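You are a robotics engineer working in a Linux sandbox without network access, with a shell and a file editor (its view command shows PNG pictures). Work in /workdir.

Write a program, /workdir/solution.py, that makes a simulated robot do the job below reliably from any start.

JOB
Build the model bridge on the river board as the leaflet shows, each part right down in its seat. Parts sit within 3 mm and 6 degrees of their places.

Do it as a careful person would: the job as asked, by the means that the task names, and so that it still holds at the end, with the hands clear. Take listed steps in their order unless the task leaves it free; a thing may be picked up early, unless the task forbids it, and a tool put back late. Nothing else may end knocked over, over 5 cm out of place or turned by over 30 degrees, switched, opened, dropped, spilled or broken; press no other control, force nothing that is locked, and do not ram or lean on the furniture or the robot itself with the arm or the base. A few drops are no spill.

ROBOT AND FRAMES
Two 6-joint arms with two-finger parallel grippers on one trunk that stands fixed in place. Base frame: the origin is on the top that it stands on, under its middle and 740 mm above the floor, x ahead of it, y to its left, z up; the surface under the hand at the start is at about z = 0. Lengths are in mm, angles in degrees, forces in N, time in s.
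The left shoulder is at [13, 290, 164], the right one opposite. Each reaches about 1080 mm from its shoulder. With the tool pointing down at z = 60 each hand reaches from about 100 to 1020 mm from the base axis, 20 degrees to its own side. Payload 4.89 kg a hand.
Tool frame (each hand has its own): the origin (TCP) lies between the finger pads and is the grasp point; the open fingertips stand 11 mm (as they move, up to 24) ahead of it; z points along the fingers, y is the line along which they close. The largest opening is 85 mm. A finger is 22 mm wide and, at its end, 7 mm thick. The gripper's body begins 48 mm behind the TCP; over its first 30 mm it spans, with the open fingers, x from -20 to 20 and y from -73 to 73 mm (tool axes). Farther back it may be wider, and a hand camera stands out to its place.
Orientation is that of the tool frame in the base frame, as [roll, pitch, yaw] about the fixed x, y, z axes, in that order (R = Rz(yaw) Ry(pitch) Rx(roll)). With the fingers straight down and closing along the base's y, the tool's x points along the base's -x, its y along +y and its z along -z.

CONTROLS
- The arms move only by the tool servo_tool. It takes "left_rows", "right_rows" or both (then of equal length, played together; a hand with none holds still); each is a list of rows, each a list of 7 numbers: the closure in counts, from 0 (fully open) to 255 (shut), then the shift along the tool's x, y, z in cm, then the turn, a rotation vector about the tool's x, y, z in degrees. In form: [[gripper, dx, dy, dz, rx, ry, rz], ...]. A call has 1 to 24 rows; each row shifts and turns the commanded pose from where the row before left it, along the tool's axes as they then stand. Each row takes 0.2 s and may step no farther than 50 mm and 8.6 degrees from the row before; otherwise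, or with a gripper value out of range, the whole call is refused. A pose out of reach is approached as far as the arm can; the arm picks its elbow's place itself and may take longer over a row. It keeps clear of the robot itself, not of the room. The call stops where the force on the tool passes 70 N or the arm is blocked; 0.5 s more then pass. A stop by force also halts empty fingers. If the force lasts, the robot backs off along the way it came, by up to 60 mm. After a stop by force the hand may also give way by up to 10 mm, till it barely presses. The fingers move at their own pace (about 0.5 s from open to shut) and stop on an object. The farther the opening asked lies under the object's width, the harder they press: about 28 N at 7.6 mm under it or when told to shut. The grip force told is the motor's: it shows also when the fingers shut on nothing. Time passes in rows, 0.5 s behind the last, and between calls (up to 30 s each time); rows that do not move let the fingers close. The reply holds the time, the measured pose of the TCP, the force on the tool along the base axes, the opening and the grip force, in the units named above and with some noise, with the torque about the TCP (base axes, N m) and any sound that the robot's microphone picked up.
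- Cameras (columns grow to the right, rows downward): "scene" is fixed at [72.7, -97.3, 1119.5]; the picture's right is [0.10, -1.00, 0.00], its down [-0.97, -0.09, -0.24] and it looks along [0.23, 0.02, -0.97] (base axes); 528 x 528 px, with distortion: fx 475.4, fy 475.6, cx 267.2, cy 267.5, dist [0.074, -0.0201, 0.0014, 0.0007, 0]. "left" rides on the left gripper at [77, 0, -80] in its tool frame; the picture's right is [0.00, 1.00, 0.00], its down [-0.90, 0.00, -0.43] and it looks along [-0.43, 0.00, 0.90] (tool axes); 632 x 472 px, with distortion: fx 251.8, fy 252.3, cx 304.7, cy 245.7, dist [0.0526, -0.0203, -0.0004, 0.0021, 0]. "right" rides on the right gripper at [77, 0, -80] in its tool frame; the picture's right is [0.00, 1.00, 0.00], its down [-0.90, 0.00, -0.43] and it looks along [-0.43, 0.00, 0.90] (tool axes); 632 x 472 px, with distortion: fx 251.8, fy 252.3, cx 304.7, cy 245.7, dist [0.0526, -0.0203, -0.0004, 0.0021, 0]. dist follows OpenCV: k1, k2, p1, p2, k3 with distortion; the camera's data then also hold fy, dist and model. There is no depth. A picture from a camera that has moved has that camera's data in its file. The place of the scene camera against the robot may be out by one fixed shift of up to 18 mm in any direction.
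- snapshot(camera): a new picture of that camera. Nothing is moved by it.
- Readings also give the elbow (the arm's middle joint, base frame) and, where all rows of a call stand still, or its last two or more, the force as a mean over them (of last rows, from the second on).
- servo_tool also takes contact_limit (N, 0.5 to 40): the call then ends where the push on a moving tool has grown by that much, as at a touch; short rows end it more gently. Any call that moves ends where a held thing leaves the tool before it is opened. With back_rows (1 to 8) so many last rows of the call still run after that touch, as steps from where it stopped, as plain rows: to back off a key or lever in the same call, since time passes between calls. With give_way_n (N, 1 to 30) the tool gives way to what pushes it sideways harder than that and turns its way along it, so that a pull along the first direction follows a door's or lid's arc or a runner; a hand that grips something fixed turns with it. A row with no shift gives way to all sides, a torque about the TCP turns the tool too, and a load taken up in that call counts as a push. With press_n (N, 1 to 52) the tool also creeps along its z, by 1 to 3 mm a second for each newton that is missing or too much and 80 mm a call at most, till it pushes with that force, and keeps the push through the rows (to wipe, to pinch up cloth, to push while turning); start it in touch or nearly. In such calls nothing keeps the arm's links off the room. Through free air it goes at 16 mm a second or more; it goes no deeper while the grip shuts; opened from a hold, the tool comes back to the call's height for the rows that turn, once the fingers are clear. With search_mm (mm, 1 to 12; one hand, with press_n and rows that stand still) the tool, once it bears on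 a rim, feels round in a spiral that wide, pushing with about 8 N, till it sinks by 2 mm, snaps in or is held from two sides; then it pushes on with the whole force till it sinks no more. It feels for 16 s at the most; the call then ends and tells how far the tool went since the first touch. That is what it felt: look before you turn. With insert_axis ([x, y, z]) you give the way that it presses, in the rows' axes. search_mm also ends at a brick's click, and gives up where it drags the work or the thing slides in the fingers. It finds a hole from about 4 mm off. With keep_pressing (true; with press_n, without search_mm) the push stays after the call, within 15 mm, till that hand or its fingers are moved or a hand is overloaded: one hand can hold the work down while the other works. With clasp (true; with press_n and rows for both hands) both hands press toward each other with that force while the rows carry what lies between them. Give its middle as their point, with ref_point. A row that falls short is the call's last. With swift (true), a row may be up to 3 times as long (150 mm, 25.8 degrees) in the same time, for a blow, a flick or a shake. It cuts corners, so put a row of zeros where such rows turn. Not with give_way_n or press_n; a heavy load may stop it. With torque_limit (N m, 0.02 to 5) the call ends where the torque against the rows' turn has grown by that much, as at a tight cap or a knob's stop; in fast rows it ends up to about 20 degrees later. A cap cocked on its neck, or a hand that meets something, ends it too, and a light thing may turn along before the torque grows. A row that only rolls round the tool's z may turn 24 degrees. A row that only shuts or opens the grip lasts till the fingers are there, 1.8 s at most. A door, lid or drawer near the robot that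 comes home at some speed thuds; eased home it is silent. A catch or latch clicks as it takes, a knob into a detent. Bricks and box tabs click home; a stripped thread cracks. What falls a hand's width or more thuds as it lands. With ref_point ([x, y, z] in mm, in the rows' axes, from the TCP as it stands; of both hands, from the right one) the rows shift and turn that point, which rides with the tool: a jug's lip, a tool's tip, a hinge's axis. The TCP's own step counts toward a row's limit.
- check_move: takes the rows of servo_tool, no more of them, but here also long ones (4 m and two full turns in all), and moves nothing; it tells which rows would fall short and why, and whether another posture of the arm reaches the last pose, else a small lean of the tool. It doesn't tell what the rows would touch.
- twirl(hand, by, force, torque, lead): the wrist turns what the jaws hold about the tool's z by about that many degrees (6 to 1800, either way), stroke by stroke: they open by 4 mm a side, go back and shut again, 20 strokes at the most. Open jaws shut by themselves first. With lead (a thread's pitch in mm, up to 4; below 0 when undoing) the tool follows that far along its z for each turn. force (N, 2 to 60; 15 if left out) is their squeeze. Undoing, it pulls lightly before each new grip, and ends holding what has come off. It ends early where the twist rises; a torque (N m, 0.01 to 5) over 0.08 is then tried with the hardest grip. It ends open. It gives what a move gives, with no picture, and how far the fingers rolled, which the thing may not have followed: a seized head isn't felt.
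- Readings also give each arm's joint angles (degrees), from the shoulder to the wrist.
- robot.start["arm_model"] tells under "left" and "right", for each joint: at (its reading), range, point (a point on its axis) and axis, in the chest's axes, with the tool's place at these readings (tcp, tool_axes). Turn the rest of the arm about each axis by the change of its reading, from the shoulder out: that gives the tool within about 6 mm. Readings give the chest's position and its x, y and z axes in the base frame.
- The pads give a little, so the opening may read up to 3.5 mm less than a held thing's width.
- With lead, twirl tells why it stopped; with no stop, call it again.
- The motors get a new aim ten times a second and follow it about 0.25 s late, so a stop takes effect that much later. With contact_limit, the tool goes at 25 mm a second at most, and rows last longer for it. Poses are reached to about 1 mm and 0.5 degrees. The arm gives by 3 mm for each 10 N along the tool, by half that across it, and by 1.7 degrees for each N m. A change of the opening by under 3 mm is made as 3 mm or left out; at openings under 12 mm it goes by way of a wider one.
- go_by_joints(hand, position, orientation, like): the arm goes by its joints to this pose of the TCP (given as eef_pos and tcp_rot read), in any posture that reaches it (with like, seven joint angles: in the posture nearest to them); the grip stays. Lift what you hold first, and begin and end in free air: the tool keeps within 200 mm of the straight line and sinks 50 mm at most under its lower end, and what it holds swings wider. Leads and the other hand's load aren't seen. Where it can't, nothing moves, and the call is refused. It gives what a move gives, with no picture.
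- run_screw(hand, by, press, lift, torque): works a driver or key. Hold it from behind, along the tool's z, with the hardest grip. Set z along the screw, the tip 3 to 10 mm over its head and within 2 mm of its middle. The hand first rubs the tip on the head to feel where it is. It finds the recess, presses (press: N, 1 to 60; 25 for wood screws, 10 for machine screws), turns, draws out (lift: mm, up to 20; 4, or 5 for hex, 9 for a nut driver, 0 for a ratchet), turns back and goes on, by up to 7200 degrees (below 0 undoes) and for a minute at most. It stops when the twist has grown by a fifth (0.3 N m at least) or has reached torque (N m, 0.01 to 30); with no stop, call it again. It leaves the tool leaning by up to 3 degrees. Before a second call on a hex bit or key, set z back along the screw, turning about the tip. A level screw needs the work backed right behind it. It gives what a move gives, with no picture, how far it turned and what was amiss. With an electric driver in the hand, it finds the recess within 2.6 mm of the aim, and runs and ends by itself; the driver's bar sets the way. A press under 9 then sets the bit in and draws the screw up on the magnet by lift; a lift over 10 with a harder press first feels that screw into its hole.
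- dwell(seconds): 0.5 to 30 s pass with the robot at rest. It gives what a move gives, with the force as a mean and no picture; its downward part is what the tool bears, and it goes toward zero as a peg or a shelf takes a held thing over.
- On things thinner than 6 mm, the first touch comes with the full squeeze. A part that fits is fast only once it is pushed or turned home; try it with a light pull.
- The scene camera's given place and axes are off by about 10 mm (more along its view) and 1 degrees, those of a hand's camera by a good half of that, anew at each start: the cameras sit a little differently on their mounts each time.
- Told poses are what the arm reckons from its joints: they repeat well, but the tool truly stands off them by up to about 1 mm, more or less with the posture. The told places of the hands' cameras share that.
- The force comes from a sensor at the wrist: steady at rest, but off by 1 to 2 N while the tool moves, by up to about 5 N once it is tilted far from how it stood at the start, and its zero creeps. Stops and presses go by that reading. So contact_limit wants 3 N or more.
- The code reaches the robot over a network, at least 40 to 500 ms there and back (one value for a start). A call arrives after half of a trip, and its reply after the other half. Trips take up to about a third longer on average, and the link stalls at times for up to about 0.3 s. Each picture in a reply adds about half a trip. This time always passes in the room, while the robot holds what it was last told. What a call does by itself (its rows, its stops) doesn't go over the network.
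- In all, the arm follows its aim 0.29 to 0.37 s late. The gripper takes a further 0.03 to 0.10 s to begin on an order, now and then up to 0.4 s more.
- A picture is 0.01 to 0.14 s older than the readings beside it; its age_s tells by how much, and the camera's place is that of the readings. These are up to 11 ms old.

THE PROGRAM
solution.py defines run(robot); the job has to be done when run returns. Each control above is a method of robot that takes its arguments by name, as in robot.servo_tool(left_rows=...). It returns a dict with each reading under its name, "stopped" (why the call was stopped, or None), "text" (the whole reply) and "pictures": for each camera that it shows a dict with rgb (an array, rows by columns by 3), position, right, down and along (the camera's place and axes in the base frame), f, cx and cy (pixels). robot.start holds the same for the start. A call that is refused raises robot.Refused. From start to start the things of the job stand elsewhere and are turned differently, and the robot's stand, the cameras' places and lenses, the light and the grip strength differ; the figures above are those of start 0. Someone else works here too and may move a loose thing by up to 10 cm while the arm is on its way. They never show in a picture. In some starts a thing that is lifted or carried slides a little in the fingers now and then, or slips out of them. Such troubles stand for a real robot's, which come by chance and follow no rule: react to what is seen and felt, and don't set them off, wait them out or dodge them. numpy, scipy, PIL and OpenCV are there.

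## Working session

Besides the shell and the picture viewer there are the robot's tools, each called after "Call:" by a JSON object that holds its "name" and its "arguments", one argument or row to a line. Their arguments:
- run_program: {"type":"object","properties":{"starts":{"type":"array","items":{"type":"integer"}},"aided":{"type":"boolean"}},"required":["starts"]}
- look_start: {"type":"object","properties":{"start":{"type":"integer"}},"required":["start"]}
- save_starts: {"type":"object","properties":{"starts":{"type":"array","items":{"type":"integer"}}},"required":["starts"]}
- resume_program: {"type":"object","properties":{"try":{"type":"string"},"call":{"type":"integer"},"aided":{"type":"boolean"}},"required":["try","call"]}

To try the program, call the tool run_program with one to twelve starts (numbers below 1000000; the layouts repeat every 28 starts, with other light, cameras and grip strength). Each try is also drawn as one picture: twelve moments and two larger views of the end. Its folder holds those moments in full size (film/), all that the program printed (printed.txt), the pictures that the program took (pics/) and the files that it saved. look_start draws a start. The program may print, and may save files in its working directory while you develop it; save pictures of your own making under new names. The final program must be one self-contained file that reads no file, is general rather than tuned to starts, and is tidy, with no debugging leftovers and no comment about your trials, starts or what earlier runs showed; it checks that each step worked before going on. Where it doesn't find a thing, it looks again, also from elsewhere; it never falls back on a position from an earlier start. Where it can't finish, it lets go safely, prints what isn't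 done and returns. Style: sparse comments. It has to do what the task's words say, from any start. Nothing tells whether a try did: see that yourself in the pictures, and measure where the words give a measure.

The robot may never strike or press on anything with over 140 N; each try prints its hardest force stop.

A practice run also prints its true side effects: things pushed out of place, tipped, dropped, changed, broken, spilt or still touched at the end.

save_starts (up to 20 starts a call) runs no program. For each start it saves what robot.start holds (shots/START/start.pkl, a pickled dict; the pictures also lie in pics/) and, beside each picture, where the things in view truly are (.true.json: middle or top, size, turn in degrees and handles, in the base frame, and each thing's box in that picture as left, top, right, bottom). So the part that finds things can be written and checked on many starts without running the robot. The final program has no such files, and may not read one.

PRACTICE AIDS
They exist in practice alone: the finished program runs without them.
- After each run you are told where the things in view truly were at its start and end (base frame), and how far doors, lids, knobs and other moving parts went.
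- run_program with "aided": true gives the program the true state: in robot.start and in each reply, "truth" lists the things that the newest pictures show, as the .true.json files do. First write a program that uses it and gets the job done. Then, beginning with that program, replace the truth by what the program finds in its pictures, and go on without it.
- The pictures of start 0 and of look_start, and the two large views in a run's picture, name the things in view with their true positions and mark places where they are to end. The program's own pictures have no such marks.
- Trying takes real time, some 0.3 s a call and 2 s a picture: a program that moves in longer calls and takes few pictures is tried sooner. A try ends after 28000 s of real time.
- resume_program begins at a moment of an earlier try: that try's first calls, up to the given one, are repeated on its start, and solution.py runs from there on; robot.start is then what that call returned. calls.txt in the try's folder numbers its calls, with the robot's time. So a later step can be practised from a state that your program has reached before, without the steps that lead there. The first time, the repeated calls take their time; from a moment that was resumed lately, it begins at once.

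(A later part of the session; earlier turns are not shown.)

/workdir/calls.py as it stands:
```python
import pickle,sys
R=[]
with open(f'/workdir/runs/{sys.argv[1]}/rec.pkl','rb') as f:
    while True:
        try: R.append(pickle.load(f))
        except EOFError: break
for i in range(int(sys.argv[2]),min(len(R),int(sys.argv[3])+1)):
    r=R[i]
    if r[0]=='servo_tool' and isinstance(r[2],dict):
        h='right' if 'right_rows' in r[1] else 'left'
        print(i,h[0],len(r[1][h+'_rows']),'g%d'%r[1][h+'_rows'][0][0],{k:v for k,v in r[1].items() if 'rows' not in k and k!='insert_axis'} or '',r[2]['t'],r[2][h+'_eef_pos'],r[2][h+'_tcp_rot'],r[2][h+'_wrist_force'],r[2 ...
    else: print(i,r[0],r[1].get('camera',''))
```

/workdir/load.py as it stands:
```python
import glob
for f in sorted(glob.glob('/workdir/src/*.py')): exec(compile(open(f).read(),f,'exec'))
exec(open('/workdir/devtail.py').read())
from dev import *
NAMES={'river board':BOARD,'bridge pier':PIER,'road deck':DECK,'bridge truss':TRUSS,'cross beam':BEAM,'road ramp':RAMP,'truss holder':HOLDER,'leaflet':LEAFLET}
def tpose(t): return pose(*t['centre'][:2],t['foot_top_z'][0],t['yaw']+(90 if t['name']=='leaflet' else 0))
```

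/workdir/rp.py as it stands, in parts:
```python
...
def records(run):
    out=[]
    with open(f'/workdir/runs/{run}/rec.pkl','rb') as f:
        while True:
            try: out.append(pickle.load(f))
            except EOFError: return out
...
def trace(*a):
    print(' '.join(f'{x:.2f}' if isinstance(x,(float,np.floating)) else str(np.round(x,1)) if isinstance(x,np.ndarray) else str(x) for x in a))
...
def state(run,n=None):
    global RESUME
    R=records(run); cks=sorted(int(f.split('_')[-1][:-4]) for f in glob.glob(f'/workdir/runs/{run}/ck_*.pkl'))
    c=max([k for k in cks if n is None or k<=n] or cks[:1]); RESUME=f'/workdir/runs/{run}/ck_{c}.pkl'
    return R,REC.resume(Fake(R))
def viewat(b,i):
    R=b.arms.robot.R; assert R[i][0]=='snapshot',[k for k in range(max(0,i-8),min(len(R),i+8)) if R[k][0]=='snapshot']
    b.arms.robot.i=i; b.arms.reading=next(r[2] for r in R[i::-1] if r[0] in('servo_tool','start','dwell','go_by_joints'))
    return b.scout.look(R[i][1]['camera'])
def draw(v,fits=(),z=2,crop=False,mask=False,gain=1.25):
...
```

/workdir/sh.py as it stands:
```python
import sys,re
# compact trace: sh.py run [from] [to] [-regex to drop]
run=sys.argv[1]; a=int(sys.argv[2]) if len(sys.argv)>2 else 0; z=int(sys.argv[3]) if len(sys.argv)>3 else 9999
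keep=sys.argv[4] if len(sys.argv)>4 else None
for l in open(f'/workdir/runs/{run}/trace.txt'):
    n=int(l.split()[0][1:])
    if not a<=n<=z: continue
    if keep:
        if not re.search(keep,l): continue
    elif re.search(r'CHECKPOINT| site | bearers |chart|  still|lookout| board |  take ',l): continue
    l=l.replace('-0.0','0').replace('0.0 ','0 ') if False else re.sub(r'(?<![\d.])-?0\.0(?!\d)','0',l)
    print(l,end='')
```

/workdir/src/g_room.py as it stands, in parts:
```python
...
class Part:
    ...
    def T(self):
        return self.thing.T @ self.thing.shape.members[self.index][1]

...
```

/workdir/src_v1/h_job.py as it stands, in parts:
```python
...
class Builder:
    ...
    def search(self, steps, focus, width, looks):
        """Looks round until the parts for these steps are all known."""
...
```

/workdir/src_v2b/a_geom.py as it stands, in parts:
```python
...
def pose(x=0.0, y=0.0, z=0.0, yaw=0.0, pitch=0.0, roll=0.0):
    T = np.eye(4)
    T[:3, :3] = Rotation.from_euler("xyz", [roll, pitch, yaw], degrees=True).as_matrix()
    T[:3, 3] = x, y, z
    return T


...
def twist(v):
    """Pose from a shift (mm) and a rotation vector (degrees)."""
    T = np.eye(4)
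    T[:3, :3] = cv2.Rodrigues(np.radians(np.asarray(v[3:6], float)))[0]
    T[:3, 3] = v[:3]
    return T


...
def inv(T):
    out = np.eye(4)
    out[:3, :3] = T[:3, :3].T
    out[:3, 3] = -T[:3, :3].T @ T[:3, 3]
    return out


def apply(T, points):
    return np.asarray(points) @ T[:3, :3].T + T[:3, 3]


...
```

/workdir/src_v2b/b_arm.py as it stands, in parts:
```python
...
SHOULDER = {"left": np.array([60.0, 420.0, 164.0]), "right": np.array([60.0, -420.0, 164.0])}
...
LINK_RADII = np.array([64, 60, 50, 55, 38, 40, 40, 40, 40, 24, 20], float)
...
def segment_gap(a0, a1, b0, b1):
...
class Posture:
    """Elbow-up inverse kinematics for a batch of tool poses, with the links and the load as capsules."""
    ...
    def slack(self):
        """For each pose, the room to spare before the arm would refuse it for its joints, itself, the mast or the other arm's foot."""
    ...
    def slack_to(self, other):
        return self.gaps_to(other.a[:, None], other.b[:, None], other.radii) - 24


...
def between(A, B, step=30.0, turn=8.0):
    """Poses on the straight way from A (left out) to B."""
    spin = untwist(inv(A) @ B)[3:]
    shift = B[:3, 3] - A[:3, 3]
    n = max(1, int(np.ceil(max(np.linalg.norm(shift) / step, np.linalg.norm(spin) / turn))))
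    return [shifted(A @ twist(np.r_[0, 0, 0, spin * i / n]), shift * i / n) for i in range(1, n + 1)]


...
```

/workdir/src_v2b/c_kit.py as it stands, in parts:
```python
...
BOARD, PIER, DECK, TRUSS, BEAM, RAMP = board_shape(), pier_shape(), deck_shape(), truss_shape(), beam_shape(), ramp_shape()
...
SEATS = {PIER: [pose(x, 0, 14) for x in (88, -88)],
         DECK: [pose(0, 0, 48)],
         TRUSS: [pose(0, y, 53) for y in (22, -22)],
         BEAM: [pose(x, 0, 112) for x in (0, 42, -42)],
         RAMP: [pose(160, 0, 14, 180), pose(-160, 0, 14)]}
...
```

View /workdir/runs/020_start32/film.png

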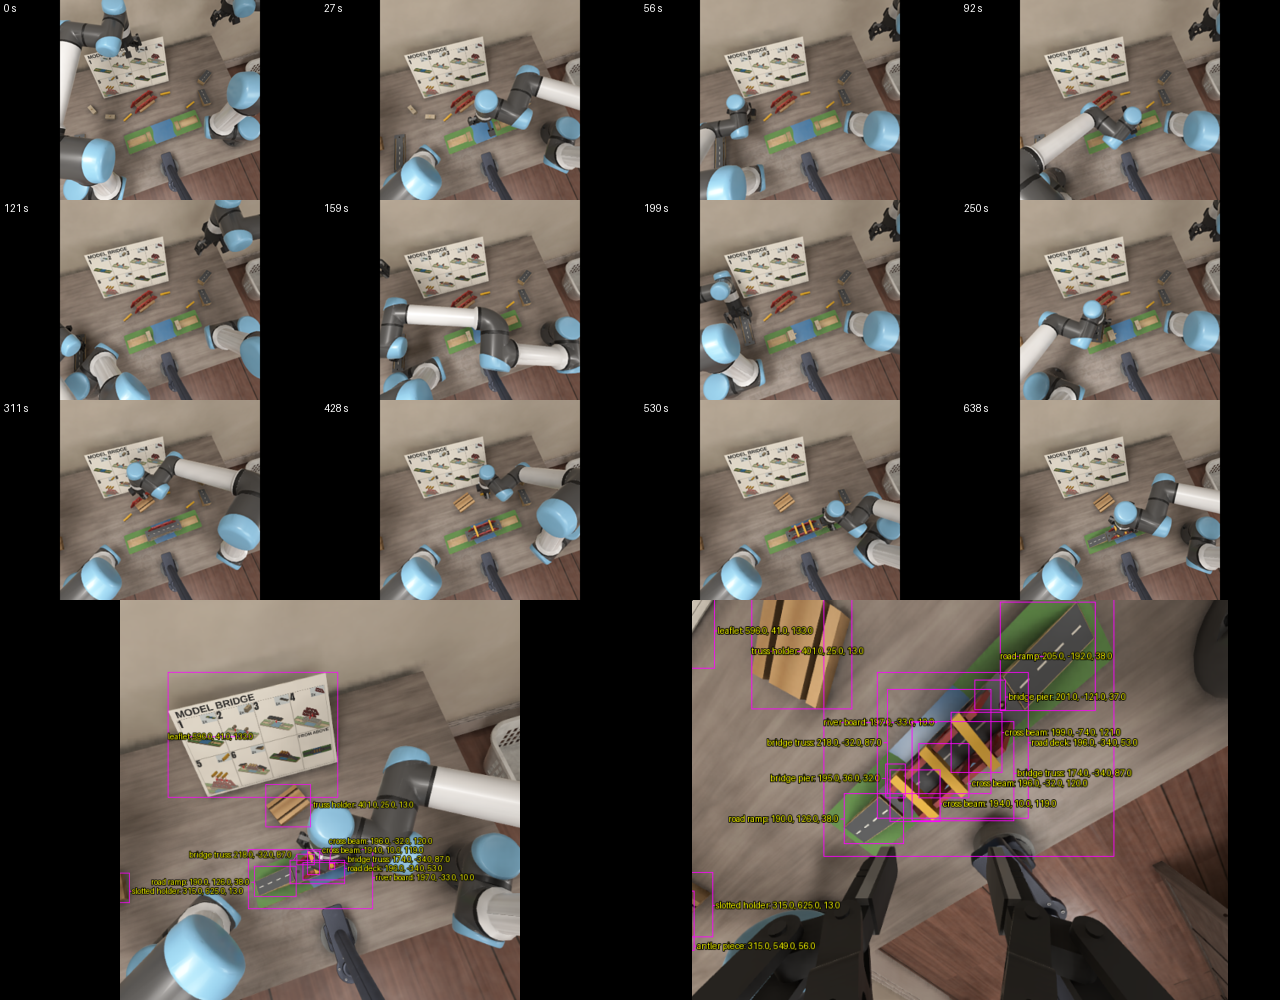

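```bash
cd /workdir && export OMP_NUM_THREADS=1 OPENBLAS_NUM_THREADS=1 && python calls.py 020_start32 108 124 | cut -c1-170; cat > e.py <<'E'
exec(open('rp.py').read())
R,b=state('020_start32',100)
ims=[draw(viewat(b,i),z=0.75) for i in (108,117,119,137)]
R,b=state('020_start39',90)
print([i for i in range(60,100) if R[i][0]=='snapshot'])
cv2.imwrite('v/a.png',np.vstack([np.hstack(ims[:2]),np.hstack(ims[2:])]))
E
python e.py; python sh.py 020_start39 70 120 '^(?!.*(CHECKP|chart|lookout|  take|found|still))' | cut -c1-170
```

```text
108 snapshot left
109 l 1 g21  170.8 [236.1, 453.1, 77.6] [179.9, -19.8, 166.4] [0.3, -0.4, 0.6] 78.4  
110 l 11 g21 {'contact_limit': 8} 174.0 [236.7, 453.3, 25.2] [179.9, -19.8, 166.4] [-0.6, -0.2, 0.3] 78.4  
111 l 2 g69  175.4 [236.6, 453.3, 25.1] [179.9, -19.8, 166.4] [-0.3, -0.1, 0.2] 62.4  
112 l 2 g90  176.7 [236.6, 453.2, 25.1] [179.9, -19.8, 166.4] [0.0, -0.5, 0.3] 57.9  
113 l 2 g255  177.8 [236.6, 453.2, 25.2] [179.9, -19.8, 166.4] [-0.1, -0.2, 0.1] 57.9  
114 l 3 g255  179.1 [236.9, 452.9, 49.0] [179.8, -19.4, 166.6] [1.1, -0.7, -2.9] 57.9  
115 check_move 
116 l 17 g255  183.4 [253.3, -33.4, 120.3] [-180.0, -20.3, 92.8] [-0.6, -0.7, -0.6] 57.9  
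117 snapshot left
118 l 8 g255  186.3 [252.7, -33.0, 299.9] [179.8, -19.8, 92.9] [-0.3, -0.8, -1.5] 57.9  
119 snapshot left
120 l 4 g255  188.2 [252.8, -32.9, 339.9] [179.8, -19.8, 92.9] [-0.6, -0.8, -1.1] 57.9  
121 check_move 
122 l 14 g255  192.3 [332.7, 280.1, 52.1] [-179.2, -49.4, 179.4] [0.8, -0.5, -0.2] 57.9  
123 l 12 g255 {'contact_limit': 3.5} 195.3 [333.5, 279.7, 24.3] [-179.1, -49.6, 179.3] [1.2, -0.3, 1.5] 57.9 stopped in row 12 (l 
124 l 2 g45  196.6 [333.5, 279.7, 24.3] [-179.1, -49.6, 179.3] [0.7, -0.3, 0.8] 70.7  
[61, 68, 71, 78, 84, 93, 95]
#71  held 159 0.69 39.81 [-0.1 -0.1 0.1 0 0.1 0.2] 0.71 41.75 [-0.3 -0.5 0.5 -0.3 0.3 0.3]
#71  site 673 0.73 [0 -0.2 0.1 0 0 0]
#73  down [0.6 -1.0 6.1 -0.1 0 0.2] [-0.6 -0.9 0.5] True
#75  press [0 -0.9 1.1 -0.2 0.2 0.1] [-5.3 0.4 6.4] False
#78  site 565 0.80 [0.1 -0.5 -0.1 -0.1 0.1 0]
#78   rise pier 0.03 -0.23
#78 SEATED pier 176 0.79 [0 -0.6 0.7 -0.7 0.1 -0.3] 0.78 [0 -1.5 1.9 -1.2 0.1 -0.3] 129.30
#78   rise pier 0.99 0.33
#78 move deck left 3.11 [277.5 364.7 23.4] 3.33 10.04 78 to [200.5 -13.9 47.8] True
#84 confirm deck 0.87 0.36 1.00 330 [-1.4 0.5 0.1 -0.1 0 -0.2]
#89 took False 58.00 [0.5 0.1 -0.5 -0.1 -0.2 0.2] [-0.1 0.2 1.7]
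#93  held 292 0.85 102.57 [0.3 0.4 0 0 -0.2 -0.3] 0.85 102.60 [0.3 0.5 0 0.1 -0.3 -0.3]
#93  site 7 0.31 [0 0.5 0.3 0.2 0 -0.2]
#95 SETBACK the board is not where it was 159.90 None
#99 laid deck [321.0 239.8 0.7 0.2 -0.3 -60.0] 0.34
#101 move deck left 1.48 [321.0 239.8 21.4] 299.98 0.00 78 to [200.5 -13.9 47.8] True
#104 confirm deck 0.86 0.72 1.00 330 [-0.1 -0.1 0.4 0 0.1 -0.1]
#109 took False 58.00 [1.0 -0.2 -0.2 0.1 -0.1 -0.2] [-0.2 0.1 1.2]
#113  held 308 0.87 113.76 [0.2 0.4 -0.3 0.1 0.1 0] 0.87 114.16 [0.2 0.4 -0.4 0.2 0.1 0]
#113  site 0 0.00 [0 0.1 0.2 0.2 -0.1 0]
#115 SETBACK the board is not where it was 195.70 None
#120 laid deck [320.2 239.9 0.7 -0.1 0.1 120.0] 0.40
```

View /workdir/v/a.png

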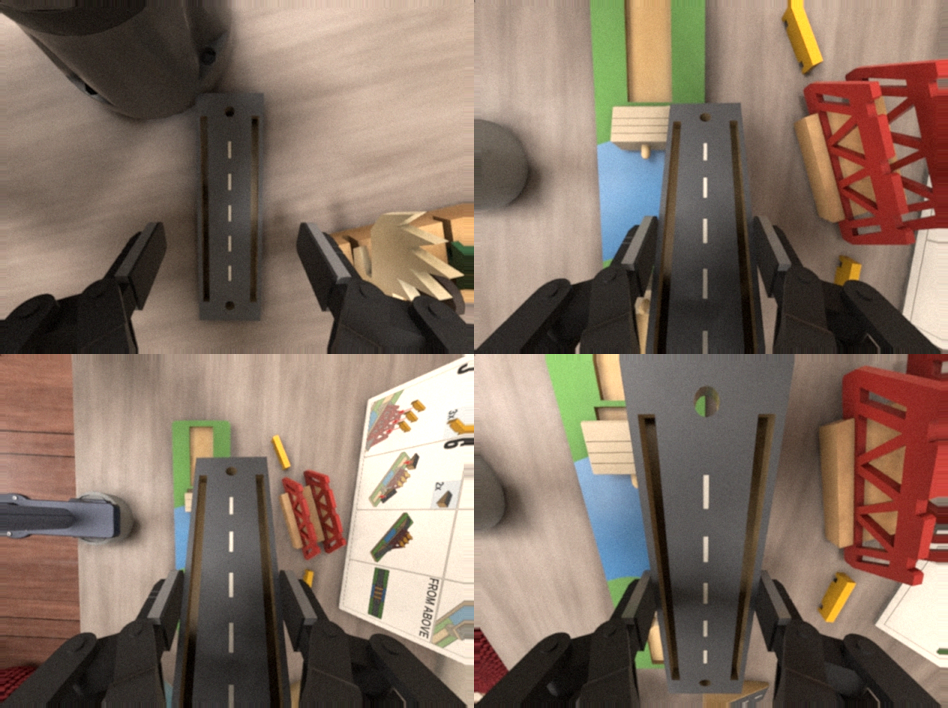

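```bash
cd /workdir && export OMP_NUM_THREADS=1 OPENBLAS_NUM_THREADS=1 && cat > own.py <<'E'
exec(open('rp.py').read())
import re,os
SH={s.name:s for s in SEATS}
for d in sorted(glob.glob(f'runs/{sys.argv[1]}_*')):
    run=d[5:]; R=records(run); L=open(d+'/trace.txt').read().splitlines(); mv=None
    for k,l in enumerate(L):
        w=l.split()
        if w[1]=='move': mv=l
        if w[1]=='took' and w[2]=='False':
            n=int(w[0][1:]); m=mv.split(); sh=SH[m[2]]; h=m[3]
            # grip from the checkpoint's state
            _,b=state(run,int(m[0][1:])); rd=R[n][2]; T=pose(*rd[h+'_eef_pos'],*rd[h+'_tcp_rot'][::-1])
            parts=b.room.parts(sh)
            if not parts: continue
            p=min(parts,key=lambda p:np.linalg.norm(p.middle-T[:3,3]))
            if np.linalg.norm((p.middle-T[:3,3])[:2])>55: continue
            LT=inv(T)@p.T; poses=[T]; j=n+1
            while R[j][0]!='snapshot' and j<n+8:
                if R[j][0]=='servo_tool' and h+'_rows' in R[j][1]:
                    for r in R[j][1][h+'_rows']: poses+=between(poses[-1],poses[-1]@twist(np.array(r[1:])*[10,10,10,1,1,1]),12,4)
                    if R[j][2]['stopped']: break
                j+=1
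            P=Posture(h,poses); pts=np.array([apply(t@LT,sh.cloud) for t in poses])
            g=np.array([(segment_gap(pts,pts,P.a[:,i,None],P.b[:,i,None])-LINK_RADII[i]).min(1) for i in range(6)])
            after=' | '.join(x[:90] for x in L[k+1:k+3] if 'STOP' in x or 'held ' in x)
            slip='left the tool' in after
            if g.min()<40 or slip: print(run,n,sh.name,h,'gaps',g.min(1).round(),'at',np.unravel_index(g.argmin(),g.shape)[1],'of',len(poses),after[:120])
E
python own.py '01[46]'; python own.py 020
```

```text
Traceback (most recent call last):
  File "/workdir/own.py", line 4, in <module>
    for d in sorted(glob.glob(f'runs/{sys.argv[1]}_*')):
                                      ^^^
NameError: name 'sys' is not defined. Did you forget to import 'sys'?
Traceback (most recent call last):
  File "/workdir/own.py", line 4, in <module>
    for d in sorted(glob.glob(f'runs/{sys.argv[1]}_*')):
                                      ^^^
NameError: name 'sys' is not defined. Did you forget to import 'sys'?
```

```bash
cd /workdir && export OMP_NUM_THREADS=1 OPENBLAS_NUM_THREADS=1 && sed -i 's/^import re,os/import re,os,sys/' own.py && (python own.py '01[46]' & python own.py 020 > o2.txt; wait; cat o2.txt) | cut -c1-210
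```

```text
016_start14 229 ramp right gaps [290. 274. 285. 507. 218. 195.] at 76 of 85 #232 STOP stopped in row 6 (right hand): the held thing left the tool; the commanded pose 
016_start26 298 ramp right gaps [174. 174. 185. 546. 224. 194.] at 50 of 51 #301 STOP stopped in row 20 (right hand): the held thing left the tool; the commanded pose
016_start5 105 deck left gaps [ 56.  40.  51. 462. 212. 193.] at 12 of 86 #110  held 295 0.82 100.93 [0.3 0.2 0.7 0.1 -0.1 0.0] 0.82 101.27 [0.2 0.2 0.8 0.0 -0.1 0.
016_start9 80 deck left gaps [ 94.  90. 117. 460. 216. 203.] at 11 of 51 #83 STOP stopped in row 23 (left hand): the held thing left the tool; the commanded pose i
020_start28 294 ramp right gaps [140. 136. 146. 558. 245. 218.] at 19 of 42 #297 STOP stopped in row 1 (right hand): the held thing left the tool; the commanded pose 
020_start32 86 deck left gaps [  1.  56.  91. 475. 225. 222.] at 8 of 57 #89 STOP stopped in row 5 (left hand): the held thing left the tool; the commanded pose is
020_start32 341 ramp left gaps [205. 199. 213. 487. 242. 198.] at 12 of 71 #344 STOP stopped in row 5 (left hand): the held thing left the tool; the commanded pose i
020_start34 87 deck left gaps [  5.  82. 127. 470. 225. 223.] at 3 of 46 #91  held 342 0.18 -26.22 [-0.2 0.1 0.2 -1.0 0.3 0.3] 0.78 94.13 [-1.1 -0.1 -2.4 -0.6 6.2 
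020_start35 86 deck left gaps [ 10.  55.  86. 479. 228. 226.] at 8 of 53 #90  held 330 0.06 -53.81 [-0.3 -0.1 -0.2 -0.0 0.2 0.2] 0.73 57.92 [-2.3 -0.2 -1.1 -1.1 17
020_start38 115 deck left gaps [192. 126. 142. 515. 217. 209.] at 12 of 54 #118 STOP stopped in row 7 (left hand): the held thing left the tool; the commanded pose i
```

```bash
cd /workdir && export OMP_NUM_THREADS=1 OPENBLAS_NUM_THREADS=1 && cat > e.py <<'E'
exec(open('rp.py').read())
for run,n,ck,PT in (('020_start32',86,72,None),('020_start32',113,100,None),('020_start34',87,None,None),('020_start35',86,None,None)):
    R,b=state(run,ck or n); h='left'; rd=R[n][2]; T=pose(*rd[h+'_eef_pos'],*rd[h+'_tcp_rot'][::-1])
    L=[l for l in open(f'runs/{run}/trace.txt') if int(l.split()[0][1:])<=n and re.search('move deck|confirm deck',l)] if (re:=__import__('re')) else 0
    print(run,L[-2:]); 
    P=b.room.parts(DECK)[0].T if n!=113 else pose(233.3,453.8,0,-13.5)
    LT=inv(T)@P; poses=[T]
    for j in range(n+1,n+4):
        if R[j][0]=='servo_tool':
            print(j,R[j][2]['left_wrist_force'],R[j][2]['left_moment'],R[j][2]['left_joint angles'][:3],[l for l in R[j][2]['text'].split('\n') if 'sound' in l or 'heard' in l])
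            for r in R[j][1][h+'_rows']: poses.append(poses[-1]@twist(np.array(r[1:])*[10,10,10,1,1,1]))
    for t in poses[:12]:
        p=apply(t@LT,DECK.cloud); d=np.linalg.norm(p[:,:2]-SHOULDER[h][:2],axis=1); k=d.argmin()
        print('  r %.0f z %.0f ang %.0f pan %.0f'%(d[k],p[k,2],np.degrees(np.arctan2(*(p[k,:2]-SHOULDER[h][:2])[::-1])),Posture(h,t).pan[0]),end=';')
    print()
print(R[0][2]['arm_model']['left'])
E
python e.py | cut -c1-900
```

```text
020_start32 ['#72 move deck left 4.83 [233.5 451.6 24.6] 169.73 19.92 78 to [198.0 -32.6 48.4] True\n', '#81 confirm deck 0.77 0.42 0.75 262 [0.8 2.7 0.0 -0.3 0.0 -0.2]\n']
87 [0.9, -0.2, -3.3] [0.01, -0.11, 0.0] [-35.1, -26.2, 0.0] []
89 [-0.4, -0.1, 0.0] [-0.03, -0.03, -0.01] [-12.3, -27.9, 0.0] []
  r 68 z 1 ang 19 pan 35;  r 68 z 9 ang 19 pan 35;  r 68 z 17 ang 19 pan 35;  r 68 z 25 ang 19 pan 35;  r 68 z 42 ang 19 pan 35;  r 68 z 42 ang 19 pan 35;  r 66 z 61 ang -5 pan 24;  r 77 z 63 ang -21 pan 12;  r 95 z 65 ang -29 pan 1;  r 118 z 69 ang -34 pan -10;  r 145 z 74 ang -42 pan -19;  r 175 z 78 ang -48 pan -27;
020_start32 ['#100 move deck left 10.41 [236.4 453.2 24.1] 346.25 20.29 78 to [198.0 -32.6 48.4] True\n', '#108 confirm deck 0.74 0.32 1.00 326 [0.2 0.1 0.5 0.7 -0.3 -0.0]\n']
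114 [1.1, -0.7, -2.9] [-0.01, -0.2, 0.05] [-34.7, -25.7, 0.0] []
116 [-0.6, -0.7, -0.6] [0.2, -0.1, -0.1] [56.3, 16.5, 0.0] []
  r 73 z 14 ang 24 pan 35;  r 73 z 22 ang 24 pan 35;  r 73 z 30 ang 24 pan 35;  r 73 z 38 ang 24 pan 35;  r 73 z 59 ang 24 pan 35;  r 73 z 80 ang 24 pan 35;  r 73 z 80 ang 24 pan 35;  r 68 z 82 ang 1 pan 23;  r 76 z 85 ang -22 pan 12;  r 93 z 85 ang -33 pan 0;  r 116 z 85 ang -38 pan -10;  r 143 z 87 ang -44 pan -19;
020_start34 ['#79 move deck left 4.67 [250.5 391.8 24.0] 148.40 19.94 78 to [239.6 14.3 48.1] True\n', '#82 confirm deck 0.79 0.47 0.91 298 [-0.5 -1.2 0.5 0.2 -0.0 -0.0]\n']
88 [0.0, -0.7, -3.7] [0.04, -0.31, -0.08] [-14.6, -21.7, 0.0] []
90 [-0.6, -0.5, -1.7] [0.07, -0.07, -0.05] [50.3, 15.2, 0.0] []
  r 69 z 14 ang 11 pan 14;  r 69 z 22 ang 11 pan 14;  r 69 z 30 ang 11 pan 14;  r 69 z 38 ang 11 pan 14;  r 78 z 45 ang -11 pan 4;  r 97 z 52 ang -27 pan -6;  r 121 z 59 ang -37 pan -15;  r 150 z 66 ang -44 pan -22;  r 180 z 73 ang -48 pan -29;  r 213 z 80 ang -51 pan -35;  r 247 z 87 ang -53 pan -40;  r 282 z 94 ang -55 pan -44;
020_start35 ['#74 move deck left 7.92 [244.8 429.2 24.2] 169.53 19.96 78 to [258.7 -12.8 47.7] True\n', '#81 confirm deck 0.81 0.46 0.79 266 [-0.7 -0.5 0.1 0.4 0.0 -0.1]\n']
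87 [0.2, 1.2, -4.0] [-0.14, -0.33, 0.02] [-29.2, -23.2, 0.0] []
89 [0.7, -1.2, -1.0] [0.13, 0.09, 0.01] [60.0, 11.8, 0.0] []
  r 75 z 14 ang 0 pan 29;  r 75 z 22 ang 0 pan 29;  r 75 z 30 ang 0 pan 29;  r 75 z 38 ang 0 pan 29;  r 76 z 58 ang 0 pan 29;  r 76 z 58 ang 0 pan 29;  r 76 z 62 ang -20 pan 18;  r 85 z 62 ang -24 pan 6;  r 100 z 67 ang -32 pan -5;  r 121 z 72 ang -41 pan -16;  r 148 z 76 ang -48 pan -25;  r 177 z 81 ang -55 pan -33;
{'at': [24.68, 25.96, 0.0, 70.12, 96.11, 90.11, 24.64], 'range': [[-170.0, 170.0], [-95.0, 112.0], [0.0, 0.0], [2.0, 164.0], [-66.0, 273.0], [-170.0, 170.0], [-175.0, 175.0]], 'point': [[60.0, 420.0, 0.0], [2.4, 294.6, 0.0], [2.4, 294.6, 0.0], [226.1, 336.0, 382.2], [580.3, 173.2, 340.6], [527.3, 57.8, 340.6], [618.2, 16.2, 240.6]], 'axis': [[0.0, 0.0, -1.0], [0.4176, 0.9086, 0.0], [0.0, 0.0, 0.0], [0.4176, 0.9086, 0.0], [-0.4176, -0.9086, 0.0], [0.9086, -0.4176, 0.0004], [-0.0012, -0.0016, 1.0]], 'slides': [False, False, False, False, False, False, False], 'tcp': [618.4, 16.4, 98.6], 'tool_axes': [[-1.0, 0.0007, -0.0012], [0.0007, 1.0, 0.0016], [0.0012, 0.0016, -1.0]]}
```

```bash
cd /workdir && export OMP_NUM_THREADS=1 OPENBLAS_NUM_THREADS=1 && python sh.py 020_start35 232 257 '.' | cut -c1-170; python calls.py 020_start35 238 246 | cut -c1-200; cat > e.py <<'E'
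exec(open('rp.py').read())
R=records('020_start35')
for i in (242,243,244,245,246,250):
    r=R[i][2]; print(i,R[i][0],[l[:420] for l in r['text'].split('\n') if not re.match(r'(right|chest|left_(wr|mo|me|fi|gr|tcp|eef)|t:)',l)] if (re:=__import__('re')) else 0)
h='left'
for i in (243,244):
    if R[i][0]!='servo_tool': continue
    rd=next(r[2] for r in R[i-1::-1] if r[0]=='servo_tool'); T=pose(*rd[h+'_eef_pos'],*rd[h+'_tcp_rot'][::-1]); P=[T]
    for r in R[i][1][h+'_rows']: P.append(P[-1]@twist(np.array(r[1:])*[10,10,10,1,1,1]))
    p=Posture(h,P); o=Posture('right',pose(*rd['right_eef_pos'],*rd['right_tcp_rot'][::-1]))
    for k,T in enumerate(P): trace(k,T[:3,3],p.pan[k],p.lift[k],p.bend[k],p.roll[k],p.slack()[k],p.slack_to(o)[k])
E
python e.py
```

```text
#232  press [-0.3 0.9 0.1 0.1 -0.3 0] [-1.1 -0.1 7.3] False
#235  site 431 0.70 [-0.6 -0.1 1.4 0 -0.2 -0.4]
#235 SEATED ramp 175 0.75 [0.3 0 -0.1 -0.5 -0.9 0.3] 0.75 [0.6 -2.3 -0.4 -5.1 -1.4 -1.5] 406.30
#235   rise ramp 0.98 -1.15
#235 CHECKPOINT
#235   chart ramp left 7.36 True True 10
#235 move ramp left 7.36 [199.5 -376.0 38.0] 76.93 20.39 64 to [264.1 146.4 15.3] True
#241 confirm ramp 0.73 0.63 1.00 192 [0.7 0.8 -3.7 -0.1 0.3 -0.1]
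#244 SETBACK the left hand was stopped: it fell short 423.90 None
#244 CHECKPOINT
#244   chart ramp left 7.39 True True 10
#244 move ramp left 7.39 [200.0 -377.2 34.2] 256.88 20.04 64 to [264.1 146.4 15.3] True
#256 SETBACK the left hand found no way to the ramp 423.90 None
#256 CHECKPOINT
#256   chart ramp left 8.89 True True 11
#256 move ramp left 8.89 [200.0 -377.2 34.2] 76.88 20.04 64 to [264.1 146.4 15.3] True
238 check_move 
239 l 24 g63  417.0 [200.9, -376.3, 116.7] [179.9, -20.5, -102.8] [-0.8, 1.0, 2.3] 64.4  
240 l 3 g63  418.5 [201.0, -376.4, 98.4] [180.0, -20.6, -102.8] [-1.3, 1.7, 1.8] 64.4  
241 snapshot left
242 l 1 g63  420.0 [201.1, -377.3, 86.8] [179.9, -19.9, -102.8] [-0.6, 1.7, 0.9] 64.4  
243 l 11 g63 {'contact_limit': 8} 422.8 [200.8, -377.8, 43.4] [179.9, -19.9, -102.8] [-0.4, 2.0, 1.5] 64.4  
244 l 1 g63  423.9 [200.2, -376.7, 51.9] [-179.6, -20.2, -103.5] [-1.1, 1.3, 0.7] 64.4  
245 check_move 
246 check_move 
242 servo_tool ['left_joint angles: [66.9, 42.1, 0.0, 77.4, 135.8, 78.4, 145.8]', 'left_elbow: [165.1, 155.0, 479.0]', "left joints allow a turn about the tool's z of: [30.0, -30.0]"]
243 servo_tool ['left_joint angles: [67.0, 45.3, 0.0, 78.8, 140.4, 78.5, 145.8]', 'left_elbow: [172.3, 139.1, 463.1]', "left hand out of reach, approached as far as the arm can: row 9 (row 9: the arm would meet the robot's body; short by 6.0 mm and 0.0 degrees)", "left joints allow a turn about the tool's z of: [20.0, -30.0]"]
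244 servo_tool ['left_joint angles: [67.0, 44.5, 0.0, 79.1, 140.3, 78.4, 145.3]', 'left_elbow: [169.9, 143.1, 466.9]', "left joints allow a turn about the tool's z of: [20.0, -30.0]"]
245 check_move ["left hand would fall short: row 24 (row 24: the arm would meet the robot's body; short by 10.0 mm and 0.0 degrees; no clear posture reaches the last pose from here; it does with the tool turned by [3.0, 14.0, -5.0] degrees about the base axes)"]
246 check_move ["left hand would fall short: row 24 (row 24: the arm would meet the robot's body; short by 10.0 mm and 0.0 degrees; no clear posture reaches the last pose from here; it does with the tool turned by [3.0, 14.0, -5.0] degrees about the base axes)"]
250 check_move ["left hand would fall short: row 24 (row 24: the arm would meet the robot's body; short by 10.0 mm and 0.0 degrees; no clear posture reaches the last pose from here; it does with the tool turned by [3.0, 14.0, -5.0] degrees about the base axes)"]
0 [ 201.1 -377.3   86.8] -66.93 42.13 77.35 145.78 2.74 4.74
1 [ 201.1 -377.3   81. ] -66.93 42.52 77.60 145.78 2.75 4.75
2 [ 201.1 -377.3   75.2] -66.93 42.92 77.83 145.78 2.75 4.75
3 [ 201.1 -377.3   69.5] -66.93 43.33 78.05 145.78 2.76 4.76
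4 [ 201.1 -377.2   63.7] -66.93 43.75 78.27 145.78 2.76 4.76
5 [ 201.1 -377.2   57.9] -66.93 44.17 78.46 145.78 2.76 4.76
6 [ 201.1 -377.2   52.1] -66.93 44.60 78.65 145.78 2.77 4.77
7 [ 201.1 -377.2   46.4] -66.93 45.04 78.83 145.78 2.77 4.77
8 [ 201.1 -377.2   40.6] -66.93 45.48 78.99 145.78 2.78 4.78
9 [ 201.  -377.2   34.8] -66.93 45.94 79.14 145.78 2.78 4.78
10 [ 201.  -377.2   34.8] -66.93 45.94 79.14 145.78 2.78 4.78
11 [ 201.  -377.2   34.8] -66.93 45.94 79.14 145.78 2.78 4.78
0 [ 200.8 -377.8   43.4] -66.97 45.33 78.79 145.81 2.22 4.22
1 [ 200.  -377.2   51.5] -66.96 44.61 78.82 145.53 2.20 4.20
```

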